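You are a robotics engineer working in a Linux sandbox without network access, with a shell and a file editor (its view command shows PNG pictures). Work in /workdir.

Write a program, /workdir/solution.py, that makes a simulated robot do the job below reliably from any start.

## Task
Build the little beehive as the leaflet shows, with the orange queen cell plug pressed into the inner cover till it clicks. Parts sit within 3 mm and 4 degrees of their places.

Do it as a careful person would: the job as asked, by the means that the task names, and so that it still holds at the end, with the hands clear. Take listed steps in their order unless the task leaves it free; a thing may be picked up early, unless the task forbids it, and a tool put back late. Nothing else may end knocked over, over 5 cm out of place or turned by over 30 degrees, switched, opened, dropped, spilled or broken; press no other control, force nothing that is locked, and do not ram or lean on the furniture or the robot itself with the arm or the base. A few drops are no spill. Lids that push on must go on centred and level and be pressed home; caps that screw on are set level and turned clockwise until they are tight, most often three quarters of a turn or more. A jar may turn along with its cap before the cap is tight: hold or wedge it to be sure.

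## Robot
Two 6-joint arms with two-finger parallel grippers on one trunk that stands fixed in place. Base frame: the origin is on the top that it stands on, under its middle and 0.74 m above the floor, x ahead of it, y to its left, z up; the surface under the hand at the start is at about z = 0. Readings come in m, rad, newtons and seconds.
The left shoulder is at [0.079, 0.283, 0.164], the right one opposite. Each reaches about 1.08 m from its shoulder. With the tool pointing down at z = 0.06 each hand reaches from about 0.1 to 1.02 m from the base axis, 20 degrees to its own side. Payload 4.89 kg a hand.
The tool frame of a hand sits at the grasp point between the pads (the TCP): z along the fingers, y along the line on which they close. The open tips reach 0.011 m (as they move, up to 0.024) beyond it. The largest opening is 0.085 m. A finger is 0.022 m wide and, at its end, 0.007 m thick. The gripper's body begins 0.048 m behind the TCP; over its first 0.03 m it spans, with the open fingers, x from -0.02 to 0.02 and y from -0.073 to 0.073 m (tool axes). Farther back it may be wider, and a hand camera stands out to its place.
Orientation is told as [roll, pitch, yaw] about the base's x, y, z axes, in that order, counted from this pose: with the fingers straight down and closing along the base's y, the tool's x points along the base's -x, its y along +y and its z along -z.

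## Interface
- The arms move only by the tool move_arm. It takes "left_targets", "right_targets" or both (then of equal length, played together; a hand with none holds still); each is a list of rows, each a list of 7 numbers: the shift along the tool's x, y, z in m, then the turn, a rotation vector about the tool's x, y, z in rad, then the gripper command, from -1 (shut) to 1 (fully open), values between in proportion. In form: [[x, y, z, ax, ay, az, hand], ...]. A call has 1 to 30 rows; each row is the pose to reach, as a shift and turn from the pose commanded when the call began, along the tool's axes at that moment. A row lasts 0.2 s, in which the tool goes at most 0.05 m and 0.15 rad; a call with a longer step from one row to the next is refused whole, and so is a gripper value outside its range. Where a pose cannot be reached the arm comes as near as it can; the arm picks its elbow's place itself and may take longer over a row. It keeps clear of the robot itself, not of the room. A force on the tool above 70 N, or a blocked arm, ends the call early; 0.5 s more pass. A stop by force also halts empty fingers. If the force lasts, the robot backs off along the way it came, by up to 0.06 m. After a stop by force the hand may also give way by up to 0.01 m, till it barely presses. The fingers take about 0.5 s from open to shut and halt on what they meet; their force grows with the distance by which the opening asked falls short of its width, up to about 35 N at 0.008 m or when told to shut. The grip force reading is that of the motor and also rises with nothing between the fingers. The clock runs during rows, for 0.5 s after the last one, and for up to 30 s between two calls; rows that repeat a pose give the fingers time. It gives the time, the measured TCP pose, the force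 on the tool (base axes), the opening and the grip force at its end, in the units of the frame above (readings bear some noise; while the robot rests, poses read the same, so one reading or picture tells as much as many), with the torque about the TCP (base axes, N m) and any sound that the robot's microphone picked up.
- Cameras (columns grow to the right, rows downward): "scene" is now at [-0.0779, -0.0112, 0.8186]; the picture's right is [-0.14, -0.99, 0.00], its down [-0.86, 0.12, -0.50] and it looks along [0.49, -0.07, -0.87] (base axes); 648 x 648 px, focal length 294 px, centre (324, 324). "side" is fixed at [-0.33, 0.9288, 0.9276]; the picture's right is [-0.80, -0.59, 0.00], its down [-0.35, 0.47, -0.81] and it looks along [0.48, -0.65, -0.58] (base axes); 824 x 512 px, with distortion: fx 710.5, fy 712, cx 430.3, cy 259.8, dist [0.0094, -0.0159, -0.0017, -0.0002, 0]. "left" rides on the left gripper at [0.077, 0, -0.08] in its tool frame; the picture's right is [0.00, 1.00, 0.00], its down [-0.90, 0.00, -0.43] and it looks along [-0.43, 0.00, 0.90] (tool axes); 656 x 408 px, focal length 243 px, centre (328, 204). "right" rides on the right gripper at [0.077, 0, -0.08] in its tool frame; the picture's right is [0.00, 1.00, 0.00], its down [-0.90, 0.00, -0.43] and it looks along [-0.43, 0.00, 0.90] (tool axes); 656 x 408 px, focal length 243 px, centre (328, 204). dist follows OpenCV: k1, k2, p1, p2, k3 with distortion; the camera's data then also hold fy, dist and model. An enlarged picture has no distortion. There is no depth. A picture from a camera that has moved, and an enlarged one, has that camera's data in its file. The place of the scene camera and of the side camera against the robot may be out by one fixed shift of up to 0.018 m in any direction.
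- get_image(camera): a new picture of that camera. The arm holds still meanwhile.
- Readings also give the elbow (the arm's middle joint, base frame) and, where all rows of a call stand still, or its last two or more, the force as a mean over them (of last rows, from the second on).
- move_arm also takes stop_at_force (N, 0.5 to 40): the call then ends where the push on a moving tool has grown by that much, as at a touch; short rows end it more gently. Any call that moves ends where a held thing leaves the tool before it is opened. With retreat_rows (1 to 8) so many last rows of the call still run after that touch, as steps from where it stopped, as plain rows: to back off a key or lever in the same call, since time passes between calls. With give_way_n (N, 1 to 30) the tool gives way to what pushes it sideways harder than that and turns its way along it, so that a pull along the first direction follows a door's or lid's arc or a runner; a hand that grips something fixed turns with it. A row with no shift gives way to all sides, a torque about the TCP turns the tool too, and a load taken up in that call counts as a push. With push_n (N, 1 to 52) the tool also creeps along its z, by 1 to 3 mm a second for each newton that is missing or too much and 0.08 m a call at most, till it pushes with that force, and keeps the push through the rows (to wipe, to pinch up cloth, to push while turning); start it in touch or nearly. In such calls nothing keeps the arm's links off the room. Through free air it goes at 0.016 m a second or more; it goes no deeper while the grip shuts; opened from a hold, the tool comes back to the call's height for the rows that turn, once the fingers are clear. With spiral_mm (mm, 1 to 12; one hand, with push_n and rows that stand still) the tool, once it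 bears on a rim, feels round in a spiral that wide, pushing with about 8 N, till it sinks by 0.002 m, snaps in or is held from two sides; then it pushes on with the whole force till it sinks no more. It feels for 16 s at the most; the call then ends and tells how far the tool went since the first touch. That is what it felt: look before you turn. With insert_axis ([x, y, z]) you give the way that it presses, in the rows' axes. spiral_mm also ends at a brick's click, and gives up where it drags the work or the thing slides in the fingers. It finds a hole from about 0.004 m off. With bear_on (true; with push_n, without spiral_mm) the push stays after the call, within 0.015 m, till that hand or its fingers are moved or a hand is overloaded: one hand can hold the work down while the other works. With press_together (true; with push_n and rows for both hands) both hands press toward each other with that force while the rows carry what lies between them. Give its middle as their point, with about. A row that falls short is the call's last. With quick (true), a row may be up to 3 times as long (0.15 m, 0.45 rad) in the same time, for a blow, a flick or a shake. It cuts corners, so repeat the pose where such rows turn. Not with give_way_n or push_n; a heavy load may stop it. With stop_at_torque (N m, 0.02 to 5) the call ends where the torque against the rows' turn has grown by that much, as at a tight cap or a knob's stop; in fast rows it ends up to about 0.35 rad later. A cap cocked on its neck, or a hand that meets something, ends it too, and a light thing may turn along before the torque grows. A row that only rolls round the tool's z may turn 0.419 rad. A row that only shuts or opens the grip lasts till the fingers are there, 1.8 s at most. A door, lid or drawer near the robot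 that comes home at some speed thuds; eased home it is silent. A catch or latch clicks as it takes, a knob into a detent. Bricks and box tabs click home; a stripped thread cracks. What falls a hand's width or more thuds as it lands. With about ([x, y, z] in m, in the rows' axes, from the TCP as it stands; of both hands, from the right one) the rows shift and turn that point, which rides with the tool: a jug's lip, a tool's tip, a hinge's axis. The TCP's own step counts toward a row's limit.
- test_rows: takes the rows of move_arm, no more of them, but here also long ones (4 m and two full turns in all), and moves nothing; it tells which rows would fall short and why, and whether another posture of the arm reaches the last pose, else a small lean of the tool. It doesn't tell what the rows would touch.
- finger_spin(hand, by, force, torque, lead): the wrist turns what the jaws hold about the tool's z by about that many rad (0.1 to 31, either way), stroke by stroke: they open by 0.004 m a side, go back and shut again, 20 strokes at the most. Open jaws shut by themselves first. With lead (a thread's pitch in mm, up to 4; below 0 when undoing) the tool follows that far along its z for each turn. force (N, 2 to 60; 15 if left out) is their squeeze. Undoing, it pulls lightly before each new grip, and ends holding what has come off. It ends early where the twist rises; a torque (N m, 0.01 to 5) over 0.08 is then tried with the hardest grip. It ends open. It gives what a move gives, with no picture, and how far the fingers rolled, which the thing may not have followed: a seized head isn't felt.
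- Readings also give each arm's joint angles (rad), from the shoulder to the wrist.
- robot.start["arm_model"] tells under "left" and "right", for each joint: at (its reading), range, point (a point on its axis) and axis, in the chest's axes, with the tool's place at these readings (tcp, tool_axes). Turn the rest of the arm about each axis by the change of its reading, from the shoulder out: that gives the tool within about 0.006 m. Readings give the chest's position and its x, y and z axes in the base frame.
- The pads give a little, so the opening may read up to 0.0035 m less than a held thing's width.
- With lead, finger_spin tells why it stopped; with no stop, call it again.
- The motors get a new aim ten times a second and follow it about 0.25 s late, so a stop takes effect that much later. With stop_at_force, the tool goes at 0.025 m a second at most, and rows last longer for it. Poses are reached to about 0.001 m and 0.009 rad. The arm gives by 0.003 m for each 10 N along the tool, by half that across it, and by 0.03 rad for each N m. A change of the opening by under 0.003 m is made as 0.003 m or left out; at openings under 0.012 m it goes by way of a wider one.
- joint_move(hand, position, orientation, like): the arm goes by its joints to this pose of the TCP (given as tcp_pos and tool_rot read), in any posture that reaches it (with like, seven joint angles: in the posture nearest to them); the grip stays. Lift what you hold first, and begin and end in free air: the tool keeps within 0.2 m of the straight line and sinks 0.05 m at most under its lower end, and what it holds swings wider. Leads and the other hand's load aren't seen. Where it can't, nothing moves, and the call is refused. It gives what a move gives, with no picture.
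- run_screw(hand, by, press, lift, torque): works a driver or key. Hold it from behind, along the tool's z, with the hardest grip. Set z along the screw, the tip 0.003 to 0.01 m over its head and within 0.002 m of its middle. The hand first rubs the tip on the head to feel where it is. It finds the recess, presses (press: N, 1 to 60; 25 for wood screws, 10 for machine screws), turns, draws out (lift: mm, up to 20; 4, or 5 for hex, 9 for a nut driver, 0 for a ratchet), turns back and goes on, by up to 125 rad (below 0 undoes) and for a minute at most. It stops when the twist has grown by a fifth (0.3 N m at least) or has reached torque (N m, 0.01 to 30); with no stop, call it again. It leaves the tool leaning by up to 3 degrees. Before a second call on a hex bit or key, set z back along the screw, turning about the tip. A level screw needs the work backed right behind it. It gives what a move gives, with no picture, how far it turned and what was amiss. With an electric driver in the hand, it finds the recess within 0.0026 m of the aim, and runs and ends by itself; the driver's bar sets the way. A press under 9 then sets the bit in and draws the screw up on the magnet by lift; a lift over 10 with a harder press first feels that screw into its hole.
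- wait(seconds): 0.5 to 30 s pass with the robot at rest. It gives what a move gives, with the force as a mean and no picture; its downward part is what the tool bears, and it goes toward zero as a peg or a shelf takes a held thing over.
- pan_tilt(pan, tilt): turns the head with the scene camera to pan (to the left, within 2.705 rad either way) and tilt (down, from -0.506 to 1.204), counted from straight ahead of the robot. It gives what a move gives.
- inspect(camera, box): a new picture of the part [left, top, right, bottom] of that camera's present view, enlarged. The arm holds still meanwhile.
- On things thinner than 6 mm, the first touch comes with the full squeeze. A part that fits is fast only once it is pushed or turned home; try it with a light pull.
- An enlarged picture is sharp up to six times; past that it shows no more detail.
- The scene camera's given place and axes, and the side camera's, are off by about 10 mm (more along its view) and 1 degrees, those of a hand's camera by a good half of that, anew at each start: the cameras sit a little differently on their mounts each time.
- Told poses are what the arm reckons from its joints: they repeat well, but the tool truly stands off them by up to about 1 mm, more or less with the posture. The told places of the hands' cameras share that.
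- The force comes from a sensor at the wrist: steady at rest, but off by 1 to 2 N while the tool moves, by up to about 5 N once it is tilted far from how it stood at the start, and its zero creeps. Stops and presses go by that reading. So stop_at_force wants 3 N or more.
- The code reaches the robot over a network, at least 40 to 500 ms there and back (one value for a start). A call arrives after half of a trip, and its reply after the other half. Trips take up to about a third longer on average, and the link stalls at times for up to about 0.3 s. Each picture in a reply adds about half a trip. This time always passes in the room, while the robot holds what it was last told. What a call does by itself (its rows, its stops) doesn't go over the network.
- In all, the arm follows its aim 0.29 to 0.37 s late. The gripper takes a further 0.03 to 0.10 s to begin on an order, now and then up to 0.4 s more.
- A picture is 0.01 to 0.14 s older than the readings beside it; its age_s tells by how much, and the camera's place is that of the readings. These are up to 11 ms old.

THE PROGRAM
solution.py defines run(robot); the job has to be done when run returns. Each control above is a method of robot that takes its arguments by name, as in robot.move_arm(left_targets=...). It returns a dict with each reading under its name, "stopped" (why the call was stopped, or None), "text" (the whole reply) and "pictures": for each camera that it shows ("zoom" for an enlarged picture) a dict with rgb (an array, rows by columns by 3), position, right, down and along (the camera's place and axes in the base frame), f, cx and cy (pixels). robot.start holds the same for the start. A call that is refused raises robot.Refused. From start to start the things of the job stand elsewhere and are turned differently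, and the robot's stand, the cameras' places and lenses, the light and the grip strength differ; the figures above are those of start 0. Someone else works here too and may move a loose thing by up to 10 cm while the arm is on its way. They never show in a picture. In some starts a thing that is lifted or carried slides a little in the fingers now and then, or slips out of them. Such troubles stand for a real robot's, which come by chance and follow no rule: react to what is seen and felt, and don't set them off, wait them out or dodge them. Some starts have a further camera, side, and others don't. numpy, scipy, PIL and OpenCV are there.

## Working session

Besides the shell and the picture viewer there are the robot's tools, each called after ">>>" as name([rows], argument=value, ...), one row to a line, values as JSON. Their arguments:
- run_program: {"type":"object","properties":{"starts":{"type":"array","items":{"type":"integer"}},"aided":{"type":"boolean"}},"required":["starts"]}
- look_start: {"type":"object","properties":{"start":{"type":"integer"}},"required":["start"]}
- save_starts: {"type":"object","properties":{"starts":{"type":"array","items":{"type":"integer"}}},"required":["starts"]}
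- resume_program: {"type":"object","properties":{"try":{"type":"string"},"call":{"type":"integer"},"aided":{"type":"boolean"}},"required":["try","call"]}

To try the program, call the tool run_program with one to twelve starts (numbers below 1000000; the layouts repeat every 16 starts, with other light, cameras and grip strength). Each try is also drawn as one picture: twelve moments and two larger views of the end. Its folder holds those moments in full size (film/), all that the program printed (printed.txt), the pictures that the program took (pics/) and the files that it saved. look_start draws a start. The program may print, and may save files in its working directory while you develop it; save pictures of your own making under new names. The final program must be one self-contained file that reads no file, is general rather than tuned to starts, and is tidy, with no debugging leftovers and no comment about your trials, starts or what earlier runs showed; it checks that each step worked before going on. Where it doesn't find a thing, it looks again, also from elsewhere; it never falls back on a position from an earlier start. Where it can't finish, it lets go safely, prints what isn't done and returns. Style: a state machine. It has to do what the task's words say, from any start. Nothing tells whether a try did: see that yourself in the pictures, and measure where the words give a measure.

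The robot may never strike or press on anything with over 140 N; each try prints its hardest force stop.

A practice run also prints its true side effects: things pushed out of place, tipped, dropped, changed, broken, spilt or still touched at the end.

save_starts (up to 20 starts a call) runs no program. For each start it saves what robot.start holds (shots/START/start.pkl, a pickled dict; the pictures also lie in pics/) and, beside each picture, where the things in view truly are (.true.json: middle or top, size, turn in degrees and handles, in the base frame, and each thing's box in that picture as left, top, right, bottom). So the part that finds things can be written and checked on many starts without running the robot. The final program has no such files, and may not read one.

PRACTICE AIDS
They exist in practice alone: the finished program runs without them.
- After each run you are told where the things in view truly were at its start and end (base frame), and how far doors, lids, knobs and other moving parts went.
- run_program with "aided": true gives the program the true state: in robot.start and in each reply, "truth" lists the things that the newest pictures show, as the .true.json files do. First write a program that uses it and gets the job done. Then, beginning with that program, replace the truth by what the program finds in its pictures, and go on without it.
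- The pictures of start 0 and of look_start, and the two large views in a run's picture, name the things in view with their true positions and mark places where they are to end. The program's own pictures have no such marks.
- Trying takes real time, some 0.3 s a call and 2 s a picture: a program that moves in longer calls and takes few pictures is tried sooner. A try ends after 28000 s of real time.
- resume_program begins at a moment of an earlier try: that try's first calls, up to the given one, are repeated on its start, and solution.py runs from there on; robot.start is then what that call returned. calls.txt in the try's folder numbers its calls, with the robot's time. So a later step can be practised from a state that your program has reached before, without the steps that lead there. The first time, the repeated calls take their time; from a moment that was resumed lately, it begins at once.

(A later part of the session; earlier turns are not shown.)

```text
truly, at the start (base frame, m): hive floor middle [0.403, -0.132, 0.068], turned 173.0 degrees; blue side board middle [0.122, 0.094, 0.069], turned -58.0 degrees; blue side board middle [0.16, 0.117, 0.069], turned -58.0 degrees; yellow entrance board middle [0.197, 0.14, 0.069], turned -58.0 degrees; white vent board middle [0.235, 0.163, 0.069], turned -58.0 degrees; wax frame middle [0.336, -0.323, 0.058], turned -92.0 degrees; wax frame middle [0.335, -0.369, 0.058], turned -92.0 degrees; wax frame middle [0.334, -0.415, 0.058], turned -92.0 degrees; fondant feeder middle [0.333, -0.533, 0.05], turned -42.0 degrees; inner cover middle [0.44, 0.238, 0.014], turned -122.0 degrees; hive roof middle [0.54, -0.424, 0.034], turned 87.0 degrees; queen cell plug middle [0.192, -0.192, 0.008], turned -26.0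 degrees; beehive leaflet middle [0.717, 0.199, 0.133], turned -92.0 degrees; frame rack middle [0.335, -0.369, 0.011], turned -92.0 degrees; hand brush middle [0.74, -0.52, 0.039], turned -82.0 degrees
truly, at the end (base frame, m): hive floor middle [0.403, -0.132, 0.068], turned 173.0 degrees; blue side board middle [0.497, -0.158, 0.075], turned -97.0 degrees; blue side board middle [0.304, -0.134, 0.075], turned -97.0 degrees; yellow entrance board middle [0.409, -0.081, 0.075], turned -7.0 degrees; white vent board middle [0.394, -0.213, 0.075], turned -7.0 degrees; wax frame middle [0.461, -0.154, 0.076], turned -7.0 degrees; wax frame middle [0.421, -0.149, 0.076], turned -7.0 degrees; wax frame middle [0.381, -0.144, 0.076], turned -6.0 degrees; fondant feeder middle [0.333, -0.533, 0.05], turned -42.0 degrees; inner cover middle [0.401, -0.147, 0.147], turned 174.0 degrees; hive roof middle [0.402, -0.148, 0.157], turned 173.0 degrees; queen cell plug middle [0.192, -0.192, 0.008], turned -26.0 degrees; frame rack middle [0.335, -0.369, 0.011], turned -92.0 degrees; beehive leaflet middle [0.717, 0.199, 0.133], turned -92.0 degrees
HELD white vent board 0.008 33.8 [[0, 0, -1, 0, 0], [0, 1, 0, 0, 0], [0, 0, 0, 1, 0]]
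   seat err -0.3 [[0, 1, 0, 0, 0], [0, 1, 0, 0, 0]]
HELD blue side board 0.008 33.9 [[0, 1, 0, -1, 1], [0, 0, 0, 0, 1], [0, 1, 0, 0, 0]]
   seat err 0.3 [[0, 0, 0, 0, 0], [1, 0, 0, 0, 0]]
HELD blue side board 0.008 33.9 [[0, 0, -1, 0, 0], [0, 0, 0, 0, 0], [0, 0, 0, 0, 0]]
   seat err 0.1 [[0, 0, 0, 0, 0], [0, 0, 0, 0, 0]]
HELD yellow entrance board 0.008 33.3 [[0, 0, 0, 0, 1], [0, 1, 0, 0, 0], [0, 0, 0, 0, 0]]
   seat err -0.9 [[0, 0, 0, 0, 0], [0, 0, 0, 0, 0]]
HELD wax frame 0.0218 33.9 [[0, 0, 0, 0, 0], [0, 0, 1, 0, 0], [-1, 0, 0, -1, 0]]
   seat err -0.1 [[0, 0, 1, -1, 1], [0, 0, 0, -1, 0]]
HELD wax frame 0.0218 34.1 [[0, 1, 0, 1, 0], [0, 0, 0, 0, 0], [-1, 0, -1, 0, 1]]
   seat err -0.3 [[0, 0, 0, 0, 0], [-1, 0, 0, 0, 0]]
HELD wax frame 0.0218 33.6 [[-1, -1, 0, 0, 0], [0, 0, 0, 0, 0], [0, 0, 0, 0, 0]]
   seat err -0.8 [[0, -1, 0, 0, 0], [0, 0, 0, 1, 0]]
MISSED fondant feeder
HELD inner cover 0.0221 33.8 [[0, 1, 0, 0, 0], [0, 1, 0, 0, 0], [0, 0, 0, -1, 0]]
   seat err -2.8 [[0, 0, 0, 0, 0], [0, 0, 0, 0, 1]]
HELD hive roof 0.0179 33.4 [[0, 0, 0, 0, 0], [1, 1, 0, 0, 0], [1, 0, 0, 0, 0]]
   seat err -4.5 [[1, 1, 0, 0, 0], [0, 0, 0, 0, 1]]

start 26: the program ran to its end; ended at 264 s after 135 calls; force stops 0; side effects: none; picture: runs/007_start26/film.png
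truly, at the start (base frame, m): hive floor middle [0.403, -0.132, 0.068], turned 173.0 degrees; blue side board middle [0.122, 0.094, 0.069], turned -58.0 degrees; blue side board middle [0.16, 0.117, 0.069], turned -58.0 degrees; yellow entrance board middle [0.197, 0.14, 0.069], turned -58.0 degrees; white vent board middle [0.235, 0.163, 0.069], turned -58.0 degrees; wax frame middle [0.336, -0.323, 0.058], turned -92.0 degrees; wax frame middle [0.335, -0.369, 0.058], turned -92.0 degrees; wax frame middle [0.334, -0.415, 0.058], turned -92.0 degrees; fondant feeder middle [0.332, -0.533, 0.05], turned -42.0 degrees; inner cover middle [0.44, 0.238, 0.014], turned -122.0 degrees; hive roof middle [0.54, -0.425, 0.034], turned 87.0 degrees; queen cell plug middle [0.192, -0.192, 0.008], turned -26.0 degrees; beehive leaflet middle [0.717, 0.199, 0.133], turned -92.0 degrees; frame rack middle [0.335, -0.369, 0.011], turned -92.0 degrees; cell block middle [0.226, -0.13, 0.017], turned -90.0 degrees
truly, at the end (base frame, m): hive floor middle [0.403, -0.132, 0.068], turned 173.0 degrees; blue side board middle [0.497, -0.158, 0.075], turned -97.0 degrees; blue side board middle [0.304, -0.135, 0.075], turned -97.0 degrees; yellow entrance board middle [0.41, -0.08, 0.075], turned -7.0 degrees; white vent board middle [0.394, -0.213, 0.075], turned -7.0 degrees; wax frame middle [0.462, -0.154, 0.076], turned -7.0 degrees; wax frame middle [0.422, -0.15, 0.076], turned -7.0 degrees; wax frame middle [0.382, -0.145, 0.076], turned -7.0 degrees; fondant feeder middle [0.332, -0.533, 0.05], turned -42.0 degrees; inner cover middle [0.4, -0.147, 0.144], turned 173.0 degrees; hive roof middle [0.401, -0.146, 0.154], turned 173.0 degrees; queen cell plug middle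 [0.192, -0.192, 0.008], turned -26.0 degrees; frame rack middle [0.335, -0.369, 0.011], turned -92.0 degrees; beehive leaflet middle [0.717, 0.199, 0.133], turned -92.0 degrees
HELD white vent board 0.008 32.8 [[0, 1, 0, 0, 0], [0, 0, 0, 0, 0], [0, 0, 1, 0, 1]]
   seat err -0.4 [[0, 0, 1, 0, 0], [0, 1, 0, 0, 0]]
HELD blue side board 0.008 32.6 [[-1, 0, 0, 0, 0], [0, 1, 0, 0, 1], [0, 1, 6, 0, 0]]
   seat err -0.3 [[0, 1, 6, 0, 0], [0, 0, 5, 0, 0]]
HELD blue side board 0.008 33.0 [[-1, 0, 0, 0, 0], [-1, 0, 0, 0, 0], [-1, 0, 1, 0, 0]]
   seat err -0.4 [[-1, 0, 1, 0, 0], [0, 1, 0, 0, 0]]
HELD yellow entrance board 0.008 32.8 [[0, 0, 0, 0, 0], [-1, 1, 0, 0, 1], [0, 0, 1, 0, 0]]
   seat err -0.5 [[0, 0, 0, 0, 0], [0, 1, 0, 0, 0]]
HELD wax frame 0.0216 33.1 [[0, -1, 0, 0, 0], [-1, 0, 0, 0, 0], [1, -1, 0, 0, 0]]
   seat err -0.3 [[1, -1, 0, 0, 0], [1, -1, 0, 0, 0]]
HELD wax frame 0.0216 32.4 [[1, 0, 0, 0, 0], [0, 0, 0, 1, 0], [1, 0, 0, 0, 0]]
   seat err 0.1 [[1, -1, 0, 0, 0], [1, 0, 0, 0, 0]]
HELD wax frame 0.0216 33.0 [[0, 0, 0, 0, 1], [0, 0, 0, 0, 0], [1, 0, -1, 0, 0]]
   seat err -0.2 [[1, 0, 0, 0, 0], [2, 0, 0, 0, 0]]
MISSED fondant feeder
MOVED inner cover [-0.02   0.066  0.   ] 0
MOVED inner cover [-0.006  0.019  0.   ] 0
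HELD inner cover 0.0219 33.0 [[0, 0, 0, 0, 0], [0, 0, 0, 0, 0], [-1, 0, 5, 0, 0]]
   seat err -4.0 [[0, 0, 5, 0, 0], [-1, 0, 5, 0, 0]]
HELD hive roof 0.018 33.3 [[0, 1, 0, 0, 0], [0, 0, 0, 0, 0], [0, -1, 0, 0, 0]]
   seat err -4.9 [[0, -1, -1, 0, 0], [0, 0, 0, 0, 0]]

start 42: the program ran to its end; ended at 238 s after 131 calls; force stops 0; side effects: none; picture: runs/007_start42/film.png
truly, at the start (base frame, m): hive floor middle [0.403, -0.132, 0.068], turned 173.0 degrees; blue side board middle [0.122, 0.094, 0.069], turned -58.0 degrees; blue side board middle [0.16, 0.117, 0.069], turned -58.0 degrees; yellow entrance board middle [0.197, 0.14, 0.069], turned -58.0 degrees; white vent board middle [0.235, 0.163, 0.069], turned -58.0 degrees; wax frame middle [0.336, -0.323, 0.058], turned -92.0 degrees; wax frame middle [0.335, -0.369, 0.058], turned -92.0 degrees; wax frame middle [0.334, -0.415, 0.058], turned -92.0 degrees; fondant feeder middle [0.332, -0.533, 0.05], turned -42.0 degrees; inner cover middle [0.44, 0.238, 0.014], turned -122.0 degrees; hive roof middle [0.54, -0.425, 0.034], turned 87.0 degrees; queen cell plug middle [0.192, -0.192, 0.008], turned -26.0 degrees; beehive leaflet middle [0.717, 0.199, 0.133], turned -92.0 degrees; hand brush middle [0.74, -0.52, 0.039], turned -82.0 degrees; frame rack middle [0.335, -0.369, 0.011], turned -92.0 degrees
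truly, at the end (base frame, m): hive floor middle [0.403, -0.132, 0.068], turned 173.0 degrees; blue side board middle [0.497, -0.159, 0.075], turned -97.0 degrees; blue side board middle [0.304, -0.135, 0.075], turned -97.0 degrees; yellow entrance board middle [0.409, -0.081, 0.075], turned -7.0 degrees; white vent board middle [0.393, -0.213, 0.075], turned -7.0 degrees; wax frame middle [0.461, -0.154, 0.076], turned -7.0 degrees; wax frame middle [0.421, -0.15, 0.076], turned -7.0 degrees; wax frame middle [0.381, -0.144, 0.076], turned -7.0 degrees; fondant feeder middle [0.332, -0.533, 0.05], turned -42.0 degrees; inner cover middle [0.401, -0.148, 0.144], turned 173.0 degrees; hive roof middle [0.401, -0.147, 0.154], turned 173.0 degrees; queen cell plug middle [0.192, -0.192, 0.008], turned -26.0 degrees; frame rack middle [0.335, -0.369, 0.011], turned -92.0 degrees; beehive leaflet middle [0.717, 0.199, 0.133], turned -92.0 degrees
HELD white vent board 0.008 30.1 [[0, 1, 0, 1, 0], [1, 1, 0, 1, 0], [1, 1, 0, 1, 0]]
   seat err -0.4 [[0, 1, 0, 0, 0], [0, 1, 0, 1, 0]]
HELD blue side board 0.008 29.2 [[0, 1, 0, 1, 0], [0, 1, 0, 0, 0], [0, 0, 0, 0, 0]]
   seat err -0.3 [[0, 0, -1, 0, 0], [-1, 0, 0, 0, 0]]
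HELD blue side board 0.008 30.0 [[0, 0, 0, 0, 1], [0, 0, 0, 0, 0], [1, -1, 0, 0, 0]]
   seat err -0.5 [[0, -1, 0, 0, 1], [0, -1, 0, 0, 0]]
HELD yellow entrance board 0.008 30.0 [[-1, 0, 0, 0, 0], [0, 0, 0, 0, 0], [-1, 1, 0, 0, 0]]
   seat err -0.5 [[-1, 1, 0, 0, 0], [0, 0, 0, 0, 0]]
HELD wax frame 0.0217 30.5 [[0, -1, 0, 0, 0], [0, 0, 0, 1, 0], [0, -1, 0, 1, 0]]
   seat err -0.5 [[0, -1, 0, 0, 0], [0, 0, 0, 1, 0]]
HELD wax frame 0.0217 29.7 [[0, 0, 0, 0, 0], [1, 0, 0, 1, 0], [0, 0, 2, 0, 0]]
   seat err -0.2 [[0, 0, 2, 0, 0], [0, -1, 2, 0, 0]]
HELD wax frame 0.0217 29.2 [[0, 0, 0, 0, 0], [0, 0, 0, 0, 0], [1, -1, 0, 0, 0]]
   seat err -0.2 [[1, 0, 0, 0, 0], [0, 0, 0, 0, 0]]
MISSED fondant feeder
HELD inner cover 0.022 29.9 [[0, -1, 0, 1, 0], [0, -1, 1, 0, 0], [-1, -1, 0, 0, 0]]
   seat err -4.2 [[-1, -1, 0, 0, 0], [-1, -1, 0, 0, 1]]
HELD hive roof 0.0181 29.7 [[0, 0, 1, 0, 1], [0, 0, 0, 0, 0], [1, 0, 0, 0, 0]]
   seat err -4.1 [[0, 0, 0, 0, 0], [1, 0, 1, 0, 0]]

start 58: the program ran to its end; ended at 239 s after 129 calls; force stops 0; side effects: none; picture: runs/007_start58/film.png
truly, at the start (base frame, m): hive floor middle [0.403, -0.132, 0.068], turned 173.0 degrees; blue side board middle [0.122, 0.094, 0.069], turned -58.0 degrees; blue side board middle [0.16, 0.117, 0.069], turned -58.0 degrees; yellow entrance board middle [0.197, 0.14, 0.069], turned -58.0 degrees; white vent board middle [0.235, 0.163, 0.069], turned -58.0 degrees; wax frame middle [0.336, -0.323, 0.058], turned -92.0 degrees; wax frame middle [0.335, -0.369, 0.058], turned -92.0 degrees; wax frame middle [0.334, -0.415, 0.058], turned -92.0 degrees; fondant feeder middle [0.333, -0.533, 0.05], turned -42.0 degrees; inner cover middle [0.44, 0.238, 0.014], turned -122.0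 degrees; hive roof middle [0.54, -0.424, 0.034], turned 87.0 degrees; queen cell plug middle [0.192, -0.192, 0.008], turned -26.0 degrees; beehive leaflet middle [0.717, 0.199, 0.133], turned -92.0 degrees; frame rack middle [0.335, -0.369, 0.011], turned -92.0 degrees; hand brush middle [0.74, -0.52, 0.039], turned -82.0 degrees
truly, at the end (base frame, m): hive floor middle [0.403, -0.132, 0.068], turned 173.0 degrees; blue side board middle [0.497, -0.158, 0.075], turned -97.0 degrees; blue side board middle [0.305, -0.135, 0.075], turned -97.0 degrees; yellow entrance board middle [0.409, -0.08, 0.075], turned -7.0 degrees; white vent board middle [0.393, -0.213, 0.075], turned -7.0 degrees; wax frame middle [0.461, -0.154, 0.076], turned -7.0 degrees; wax frame middle [0.421, -0.149, 0.076], turned -7.0 degrees; wax frame middle [0.381, -0.145, 0.076], turned -7.0 degrees; fondant feeder middle [0.333, -0.533, 0.05], turned -42.0 degrees; inner cover middle [0.402, -0.147, 0.144], turned 173.0 degrees; hive roof middle [0.542, -0.427, 0.034], turned 87.0 degrees; queen cell plug middle [0.192, -0.192, 0.008], turned -26.0 degrees; frame rack middle [0.335, -0.369, 0.011], turned -92.0 degrees; beehive leaflet middle [0.717, 0.199, 0.133], turned -92.0 degrees
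HELD white vent board 0.0081 24.7 [[1, -1, 0, 0, 0], [0, 0, 7, 0, 0], [1, 0, 7, 0, 0]]
   seat err -0.4 [[1, 0, 7, 0, 0], [0, -1, 7, 0, 0]]
HELD blue side board 0.0081 24.8 [[0, 1, 0, 0, 0], [1, 0, 0, 1, 0], [1, 0, 0, 0, 0]]
   seat err -0.3 [[1, 0, -1, 0, 0], [1, 0, 0, 0, 0]]
HELD blue side board 0.0081 25.2 [[0, 0, 0, -1, 0], [0, 0, 0, -1, 0], [-1, 0, 0, 0, 0]]
   seat err -0.1 [[-1, 0, 0, 0, 0], [0, -1, 0, 0, 0]]
HELD yellow entrance board 0.0081 25.0 [[0, 0, 0, 0, 0], [0, 0, 0, 0, 0], [1, 0, 0, 0, 0]]
   seat err -0.2 [[0, 1, 0, 0, 0], [0, 1, 0, 0, 0]]
HELD wax frame 0.0216 24.7 [[0, 1, 9, 0, 1], [0, 1, 9, 1, 1], [0, 1, 10, 0, 1]]
   seat err -0.1 [[0, 1, 10, 0, 0], [-1, 1, 9, 0, 0]]
HELD wax frame 0.0216 25.0 [[-1, 0, 0, 0, 0], [0, 0, 0, 0, 0], [0, 0, 0, 1, 0]]
   seat err 0.2 [[-1, 0, -1, 0, 0], [0, 0, 0, 0, 0]]
HELD wax frame 0.0216 24.9 [[0, 0, 0, -1, 0], [0, 0, 0, -1, 0], [0, -1, 0, -1, 0]]
   seat err -0.5 [[0, -1, 0, 0, 0], [0, -1, 0, -1, 0]]
MISSED fondant feeder
HELD inner cover 0.0221 24.2 [[0, 1, 0, -1, 1], [0, 0, 0, 0, 0], [0, 0, 8, 1, 0]]
   seat err -4.2 [[0, 1, 7, 1, 0], [0, 0, 7, 1, 0]]
   >> 232.8 stopped in row 5 (right hand): the held thing left the tool; the commanded pose is now the measured one {'heard': 'thud'}
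HELD hive roof 0.0 19.0 [[0, 0, 0, 0, 0], [-3, 1, 244, 0, 0], [-173, -260, 247, -86, 0]]
DROPPED {'name': 'hive roof', 'centre': [0.542, -0.427, 0.034], 'size': [0.242, 0.182, 0.068], 'yaw': 87.0, 'tilt': 0, 'foot_top_z': [0.0, 0.068]}

start 74: the program ran to its end; ended at 231 s after 131 calls; force stops 0; side effects: none; picture: runs/007_start74/film.png
truly, at the start (base frame, m): hive floor middle [0.403, -0.132, 0.068], turned 173.0 degrees; blue side board middle [0.122, 0.094, 0.069], turned -58.0 degrees; blue side board middle [0.16, 0.117, 0.069], turned -58.0 degrees; yellow entrance board middle [0.197, 0.14, 0.069], turned -58.0 degrees; white vent board middle [0.235, 0.163, 0.069], turned -58.0 degrees; wax frame middle [0.336, -0.323, 0.058], turned -92.0 degrees; wax frame middle [0.335, -0.369, 0.058], turned -92.0 degrees; wax frame middle [0.334, -0.415, 0.058], turned -92.0 degrees; fondant feeder middle [0.333, -0.533, 0.05], turned -42.0 degrees; inner cover middle [0.44, 0.238, 0.014], turned -122.0 degrees; hive roof middle [0.54, -0.424, 0.034], turned 87.0 degrees; queen cell plug middle [0.192, -0.192, 0.008], turned -26.0 degrees; beehive leaflet middle [0.717, 0.199, 0.133], turned -92.0 degrees; hand brush middle [0.74, -0.52, 0.039], turned -82.0 degrees; frame rack middle [0.335, -0.369, 0.011], turned -92.0 degrees
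truly, at the end (base frame, m): hive floor middle [0.403, -0.132, 0.068], turned 173.0 degrees; blue side board middle [0.498, -0.159, 0.075], turned -97.0 degrees; blue side board middle [0.305, -0.135, 0.075], turned -97.0 degrees; yellow entrance board middle [0.41, -0.08, 0.075], turned -7.0 degrees; white vent board middle [0.393, -0.213, 0.075], turned -7.0 degrees; wax frame middle [0.462, -0.154, 0.076], turned -7.0 degrees; wax frame middle [0.421, -0.15, 0.076], turned -7.0 degrees; wax frame middle [0.381, -0.144, 0.076], turned -7.0 degrees; fondant feeder middle [0.333, -0.533, 0.05], turned -42.0 degrees; inner cover middle [0.401, -0.147, 0.144], turned 173.0 degrees; hive roof middle [0.401, -0.147, 0.154], turned 173.0 degrees; queen cell plug middle [0.192, -0.192, 0.008], turned -26.0 degrees; frame rack middle [0.335, -0.369, 0.011], turned -92.0 degrees; beehive leaflet middle [0.717, 0.199, 0.133], turned -92.0 degrees
HELD white vent board 0.008 41.6 [[0, -1, 0, -1, 0], [1, 1, 0, 0, 0], [0, -1, 0, 0, 0]]
   seat err -0.0 [[0, 0, 0, 0, 0], [1, 0, 0, 0, 0]]
HELD blue side board 0.008 41.5 [[1, 1, 0, 0, 0], [0, 1, 0, 0, 0], [1, 1, 0, 0, 0]]
   seat err -0.6 [[0, 1, 0, 0, 0], [1, 0, 0, 0, 0]]
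HELD blue side board 0.008 41.7 [[-1, 0, 0, -1, 0], [0, 0, 0, 0, 0], [1, 0, 9, 0, 0]]
   seat err 0.5 [[0, 0, 10, 0, 1], [0, 0, 10, 0, 0]]
HELD yellow entrance board 0.008 41.3 [[0, 1, 0, 0, 0], [0, 1, 6, 0, 0], [1, 0, 6, 0, 0]]
   seat err -0.4 [[0, 1, 5, 0, 0], [0, 1, 5, 0, 0]]
HELD wax frame 0.0217 41.7 [[0, -1, 0, 0, 1], [-1, 0, 0, 1, 0], [0, 0, 0, 0, 0]]
   seat err 0.2 [[0, 0, 0, 0, 0], [0, 0, 0, 0, 0]]
HELD wax frame 0.0217 41.6 [[0, 0, 6, 0, 1], [0, 0, 6, 0, 0], [0, 0, 6, 0, 0]]
   seat err -0.1 [[0, 0, 6, 0, 0], [0, 0, 6, 0, 0]]
HELD wax frame 0.0217 41.3 [[0, 0, 0, 0, 0], [0, 0, 0, 1, 0], [0, 0, 0, 0, 1]]
   seat err -0.2 [[0, 1, 0, 0, 0], [1, 0, 0, 1, 0]]
MISSED fondant feeder
HELD inner cover 0.022 41.1 [[0, 0, 0, 0, 0], [0, 0, 0, 0, 0], [0, 0, 0, 0, 0]]
   seat err -4.2 [[1, 0, 0, 0, 0], [1, 0, 0, 0, 0]]
HELD hive roof 0.0178 41.3 [[1, 0, 0, 0, 0], [1, -1, 0, 0, 0], [0, -1, 0, 0, 0]]
   seat err -5.0 [[1, -1, 0, 0, 0], [1, -1, 0, 0, 0]]

start 83: the program ran to its end; ended at 218 s after 126 calls; force stops 0; side effects: none; picture: runs/007_start83/film.png
truly, at the start (base frame, m): hive floor middle [0.425, -0.006, 0.068], turned -90.0 degrees; blue side board middle [0.175, 0.299, 0.069], turned -108.0 degrees; blue side board middle [0.216, 0.286, 0.069], turned -108.0 degrees; yellow entrance board middle [0.258, 0.272, 0.069], turned -108.0 degrees; white vent board middle [0.3, 0.258, 0.069], turned -108.0 degrees; wax frame middle [0.239, -0.201, 0.058], turned -110.0 degrees; wax frame middle [0.223, -0.245, 0.058], turned -110.0 degrees; wax frame middle [0.207, -0.288, 0.058], turned -110.0 degrees; fondant feeder middle [0.401, -0.334, 0.05], turned 20.0 degrees; inner cover middle [0.464, 0.293, 0.014], turned 73.0 degrees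; hive roof middle [0.586, -0.287, 0.034], turned -89.0 degrees; queen cell plug middle [0.251, 0.038, 0.008], turned -68.0 degrees; beehive leaflet middle [0.702, 0.285, 0.133], turned -89.0 degrees
truly, at the end (base frame, m): hive floor middle [0.425, -0.006, 0.068], turned -90.0 degrees; blue side board middle [0.175, 0.299, 0.069], turned -108.0 degrees; blue side board middle [0.44, -0.103, 0.075], turned 180.0 degrees; yellow entrance board middle [0.373, -0.006, 0.075], turned 90.0 degrees; white vent board middle [0.507, -0.006, 0.075], turned 90.0 degrees; wax frame middle [0.44, 0.054, 0.076], turned -90.0 degrees; wax frame middle [0.44, 0.014, 0.076], turned -90.0 degrees; wax frame middle [0.216, -0.29, 0.058], turned -110.0 degrees; fondant feeder middle [0.428, -0.333, 0.015], turned -172.0 degrees; inner cover middle [0.44, -0.006, 0.147], turned 91.0 degrees; hive roof middle [0.441, -0.005, 0.157], turned 90.0 degrees; queen cell plug middle [0.251, 0.038, 0.008], turned -68.0 degrees; beehive leaflet middle [0.702, 0.285, 0.133], turned -89.0 degrees; board rack middle [0.238, 0.279, 0.013], turned -108.0 degrees; frame rack middle [0.224, -0.245, 0.011], turned -110.0 degrees
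{'hardest press of base, trunk or arm so far': '71 N', 'stops so far': 1}
   >> 176.4 None {'hardest press of base, trunk or arm so far': '71 N', 'stops so far': 1}
   >> 177.9 None {'hardest press of base, trunk or arm so far': '71 N', 'stops so far': 1}
   >> 179.2 None {'hardest press of base, trunk or arm so far': '71 N', 'stops so far': 1}
   >> 181.2 None {'hardest press of base, trunk or arm so far': '71 N', 'stops so far': 1}
   >> 184.2 None {'hardest press of base, trunk or arm so far': '71 N', 'stops so far': 1}
HELD inner cover 0.022 30.0 [[-1, 0, 0, -1, 0], [-1, 0, 0, 0, 0], [0, 0, 0, 0, 0]]
   >> 185.8 None {'hardest press of base, trunk or arm so far': '71 N', 'stops so far': 1}
   >> 187.0 stopped in row 2 (left hand): the force on the tool changed by as much as was asked; the commanded pose now lies on the row's line, as far along as the tool got {'hardest press of base, trunk or arm so far': '71 N', 'stops so far': 1}
   seat err 5.1 [[-1, 0, 6, 0, 0], [0, 0, 5, 0, 0]]
   >> 188.3 None {'hardest press of base, trunk or arm so far': '71 N', 'stops so far': 1}
   >> 190.4 None {'hardest press of base, trunk or arm so far': '71 N', 'stops so far': 1}
   >> 192.8 None {'hardest press of base, trunk or arm so far': '71 N', 'stops so far': 1}
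   >> 195.9 None {'hardest press of base, trunk or arm so far': '71 N', 'stops so far': 1}
   >> 197.6 None {'hardest press of base, trunk or arm so far': '71 N', 'stops so far': 1}
   >> 200.0 None {'hardest press of base, trunk or arm so far': '71 N', 'stops so far': 1}
   >> 201.3 None {'hardest press of base, trunk or arm so far': '71 N', 'stops so far': 1}
   >> 202.8 None {'hardest press of base, trunk or arm so far': '71 N', 'stops so far': 1}
   >> 204.5 None {'hardest press of base, trunk or arm so far': '71 N', 'stops so far': 1}
   >> 209.8 None {'hardest press of base, trunk or arm so far': '71 N', 'stops so far': 1}
HELD hive roof 0.0181 30.2 [[0, 0, 0, 0, 0], [0, 0, 0, 0, 0], [0, 1, 0, 0, 0]]
   >> 211.3 None {'hardest press of base, trunk or arm so far': '71 N', 'stops so far': 1}
   >> 212.5 None {'hardest press of base, trunk or arm so far': '71 N', 'stops so far': 1}
   seat err -3.3 [[1, 0, 0, -1, 0], [-1, 1, 0, 0, 1]]
   >> 213.8 None {'hardest press of base, trunk or arm so far': '71 N', 'stops so far': 1}
   >> 215.1 None {'hardest press of base, trunk or arm so far': '71 N', 'stops so far': 1}
   >> 218.2 None {'hardest press of base, trunk or arm so far': '71 N', 'stops so far': 1}

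start 90: the program ran to its end; ended at 232 s after 131 calls; force stops 0; side effects: none; picture: runs/007_start90/film.png
truly, at the start (base frame, m): hive floor middle [0.403, -0.132, 0.068], turned 173.0 degrees; blue side board middle [0.122, 0.094, 0.069], turned -58.0 degrees; blue side board middle [0.16, 0.117, 0.069], turned -58.0 degrees; yellow entrance board middle [0.197, 0.14, 0.069], turned -58.0 degrees; white vent board middle [0.235, 0.163, 0.069], turned -58.0 degrees; wax frame middle [0.336, -0.323, 0.058], turned -92.0 degrees; wax frame middle [0.335, -0.369, 0.058], turned -92.0 degrees; wax frame middle [0.334, -0.415, 0.058], turned -92.0 degrees; fondant feeder middle [0.332, -0.533, 0.05], turned -42.0 degrees; inner cover middle [0.44, 0.238, 0.014], turned -122.0 degrees; hive roof middle [0.54, -0.425, 0.034], turned 87.0 degrees; queen cell plug middle [0.192, -0.192, 0.008], turned -26.0 degrees; beehive leaflet middle [0.717, 0.199, 0.133], turned -92.0 degrees; frame rack middle [0.335, -0.369, 0.011], turned -92.0 degrees; hand brush middle [0.74, -0.52, 0.039], turned -82.0 degrees
truly, at the end (base frame, m): hive floor middle [0.403, -0.132, 0.068], turned 173.0 degrees; blue side board middle [0.498, -0.158, 0.075], turned -97.0 degrees; blue side board middle [0.304, -0.134, 0.075], turned -97.0 degrees; yellow entrance board middle [0.409, -0.081, 0.075], turned -7.0 degrees; white vent board middle [0.393, -0.213, 0.075], turned -7.0 degrees; wax frame middle [0.462, -0.154, 0.076], turned -7.0 degrees; wax frame middle [0.421, -0.15, 0.076], turned -7.0 degrees; wax frame middle [0.382, -0.144, 0.076], turned -7.0 degrees; fondant feeder middle [0.332, -0.533, 0.05], turned -42.0 degrees; inner cover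 middle [0.4, -0.146, 0.144], turned 173.0 degrees; hive roof middle [0.401, -0.146, 0.154], turned 173.0 degrees; queen cell plug middle [0.192, -0.192, 0.008], turned -26.0 degrees; frame rack middle [0.335, -0.369, 0.011], turned -92.0 degrees; beehive leaflet middle [0.717, 0.199, 0.133], turned -92.0 degrees
HELD white vent board 0.008 24.8 [[1, 0, 0, -1, 1], [1, 0, 0, 0, 0], [1, 0, 0, 0, 0]]
   seat err -0.2 [[1, 0, 0, 0, 0], [0, 0, 0, 0, 0]]
HELD blue side board 0.008 24.4 [[0, 0, 0, 0, 0], [0, 0, 0, 0, 0], [-1, 0, 0, 0, 0]]
   seat err -0.7 [[0, 0, 0, 0, 0], [0, 1, 0, 0, 0]]
HELD blue side board 0.008 24.5 [[0, 0, 0, 0, 0], [0, 0, 0, 0, 0], [-1, 0, 0, 0, 1]]
   seat err -0.4 [[0, 0, 0, 0, 0], [0, 0, 0, 0, 0]]
HELD yellow entrance board 0.008 25.3 [[0, 0, 0, -1, 0], [0, 0, 0, 0, 0], [0, 0, 0, 0, 0]]
   seat err 0.1 [[0, 0, 0, 0, 0], [0, 0, 0, 0, 0]]
HELD wax frame 0.0216 24.8 [[0, 0, 0, 0, 0], [0, 0, 0, 0, 0], [0, 0, 0, 0, 1]]
   seat err -0.9 [[0, 0, 0, 0, 0], [0, 0, 0, 0, 0]]
HELD wax frame 0.0216 24.7 [[0, -1, 0, 1, 0], [0, 0, 0, 0, 0], [0, 0, -1, 0, 0]]
   seat err -0.6 [[0, 0, 0, 0, 0], [0, 0, 0, 0, 0]]
HELD wax frame 0.0216 24.6 [[1, 0, -1, 0, 0], [1, 0, 0, 0, 0], [1, 0, 0, 0, 0]]
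   seat err -0.8 [[0, -1, -1, 0, 0], [1, -1, 0, 0, 0]]
MISSED fondant feeder
HELD inner cover 0.022 24.1 [[0, 0, 0, 0, 0], [0, 0, 0, 0, 0], [0, 1, 1, 0, 0]]
   seat err -4.6 [[1, 0, 0, 0, 0], [0, 1, 0, 0, 0]]
HELD hive roof 0.018 24.8 [[1, -1, 0, 0, 1], [1, 0, -1, 0, 0], [0, -1, 0, 0, 0]]
   seat err -4.2 [[0, 0, -1, 0, 0], [0, 0, 0, 0, 0]]
```

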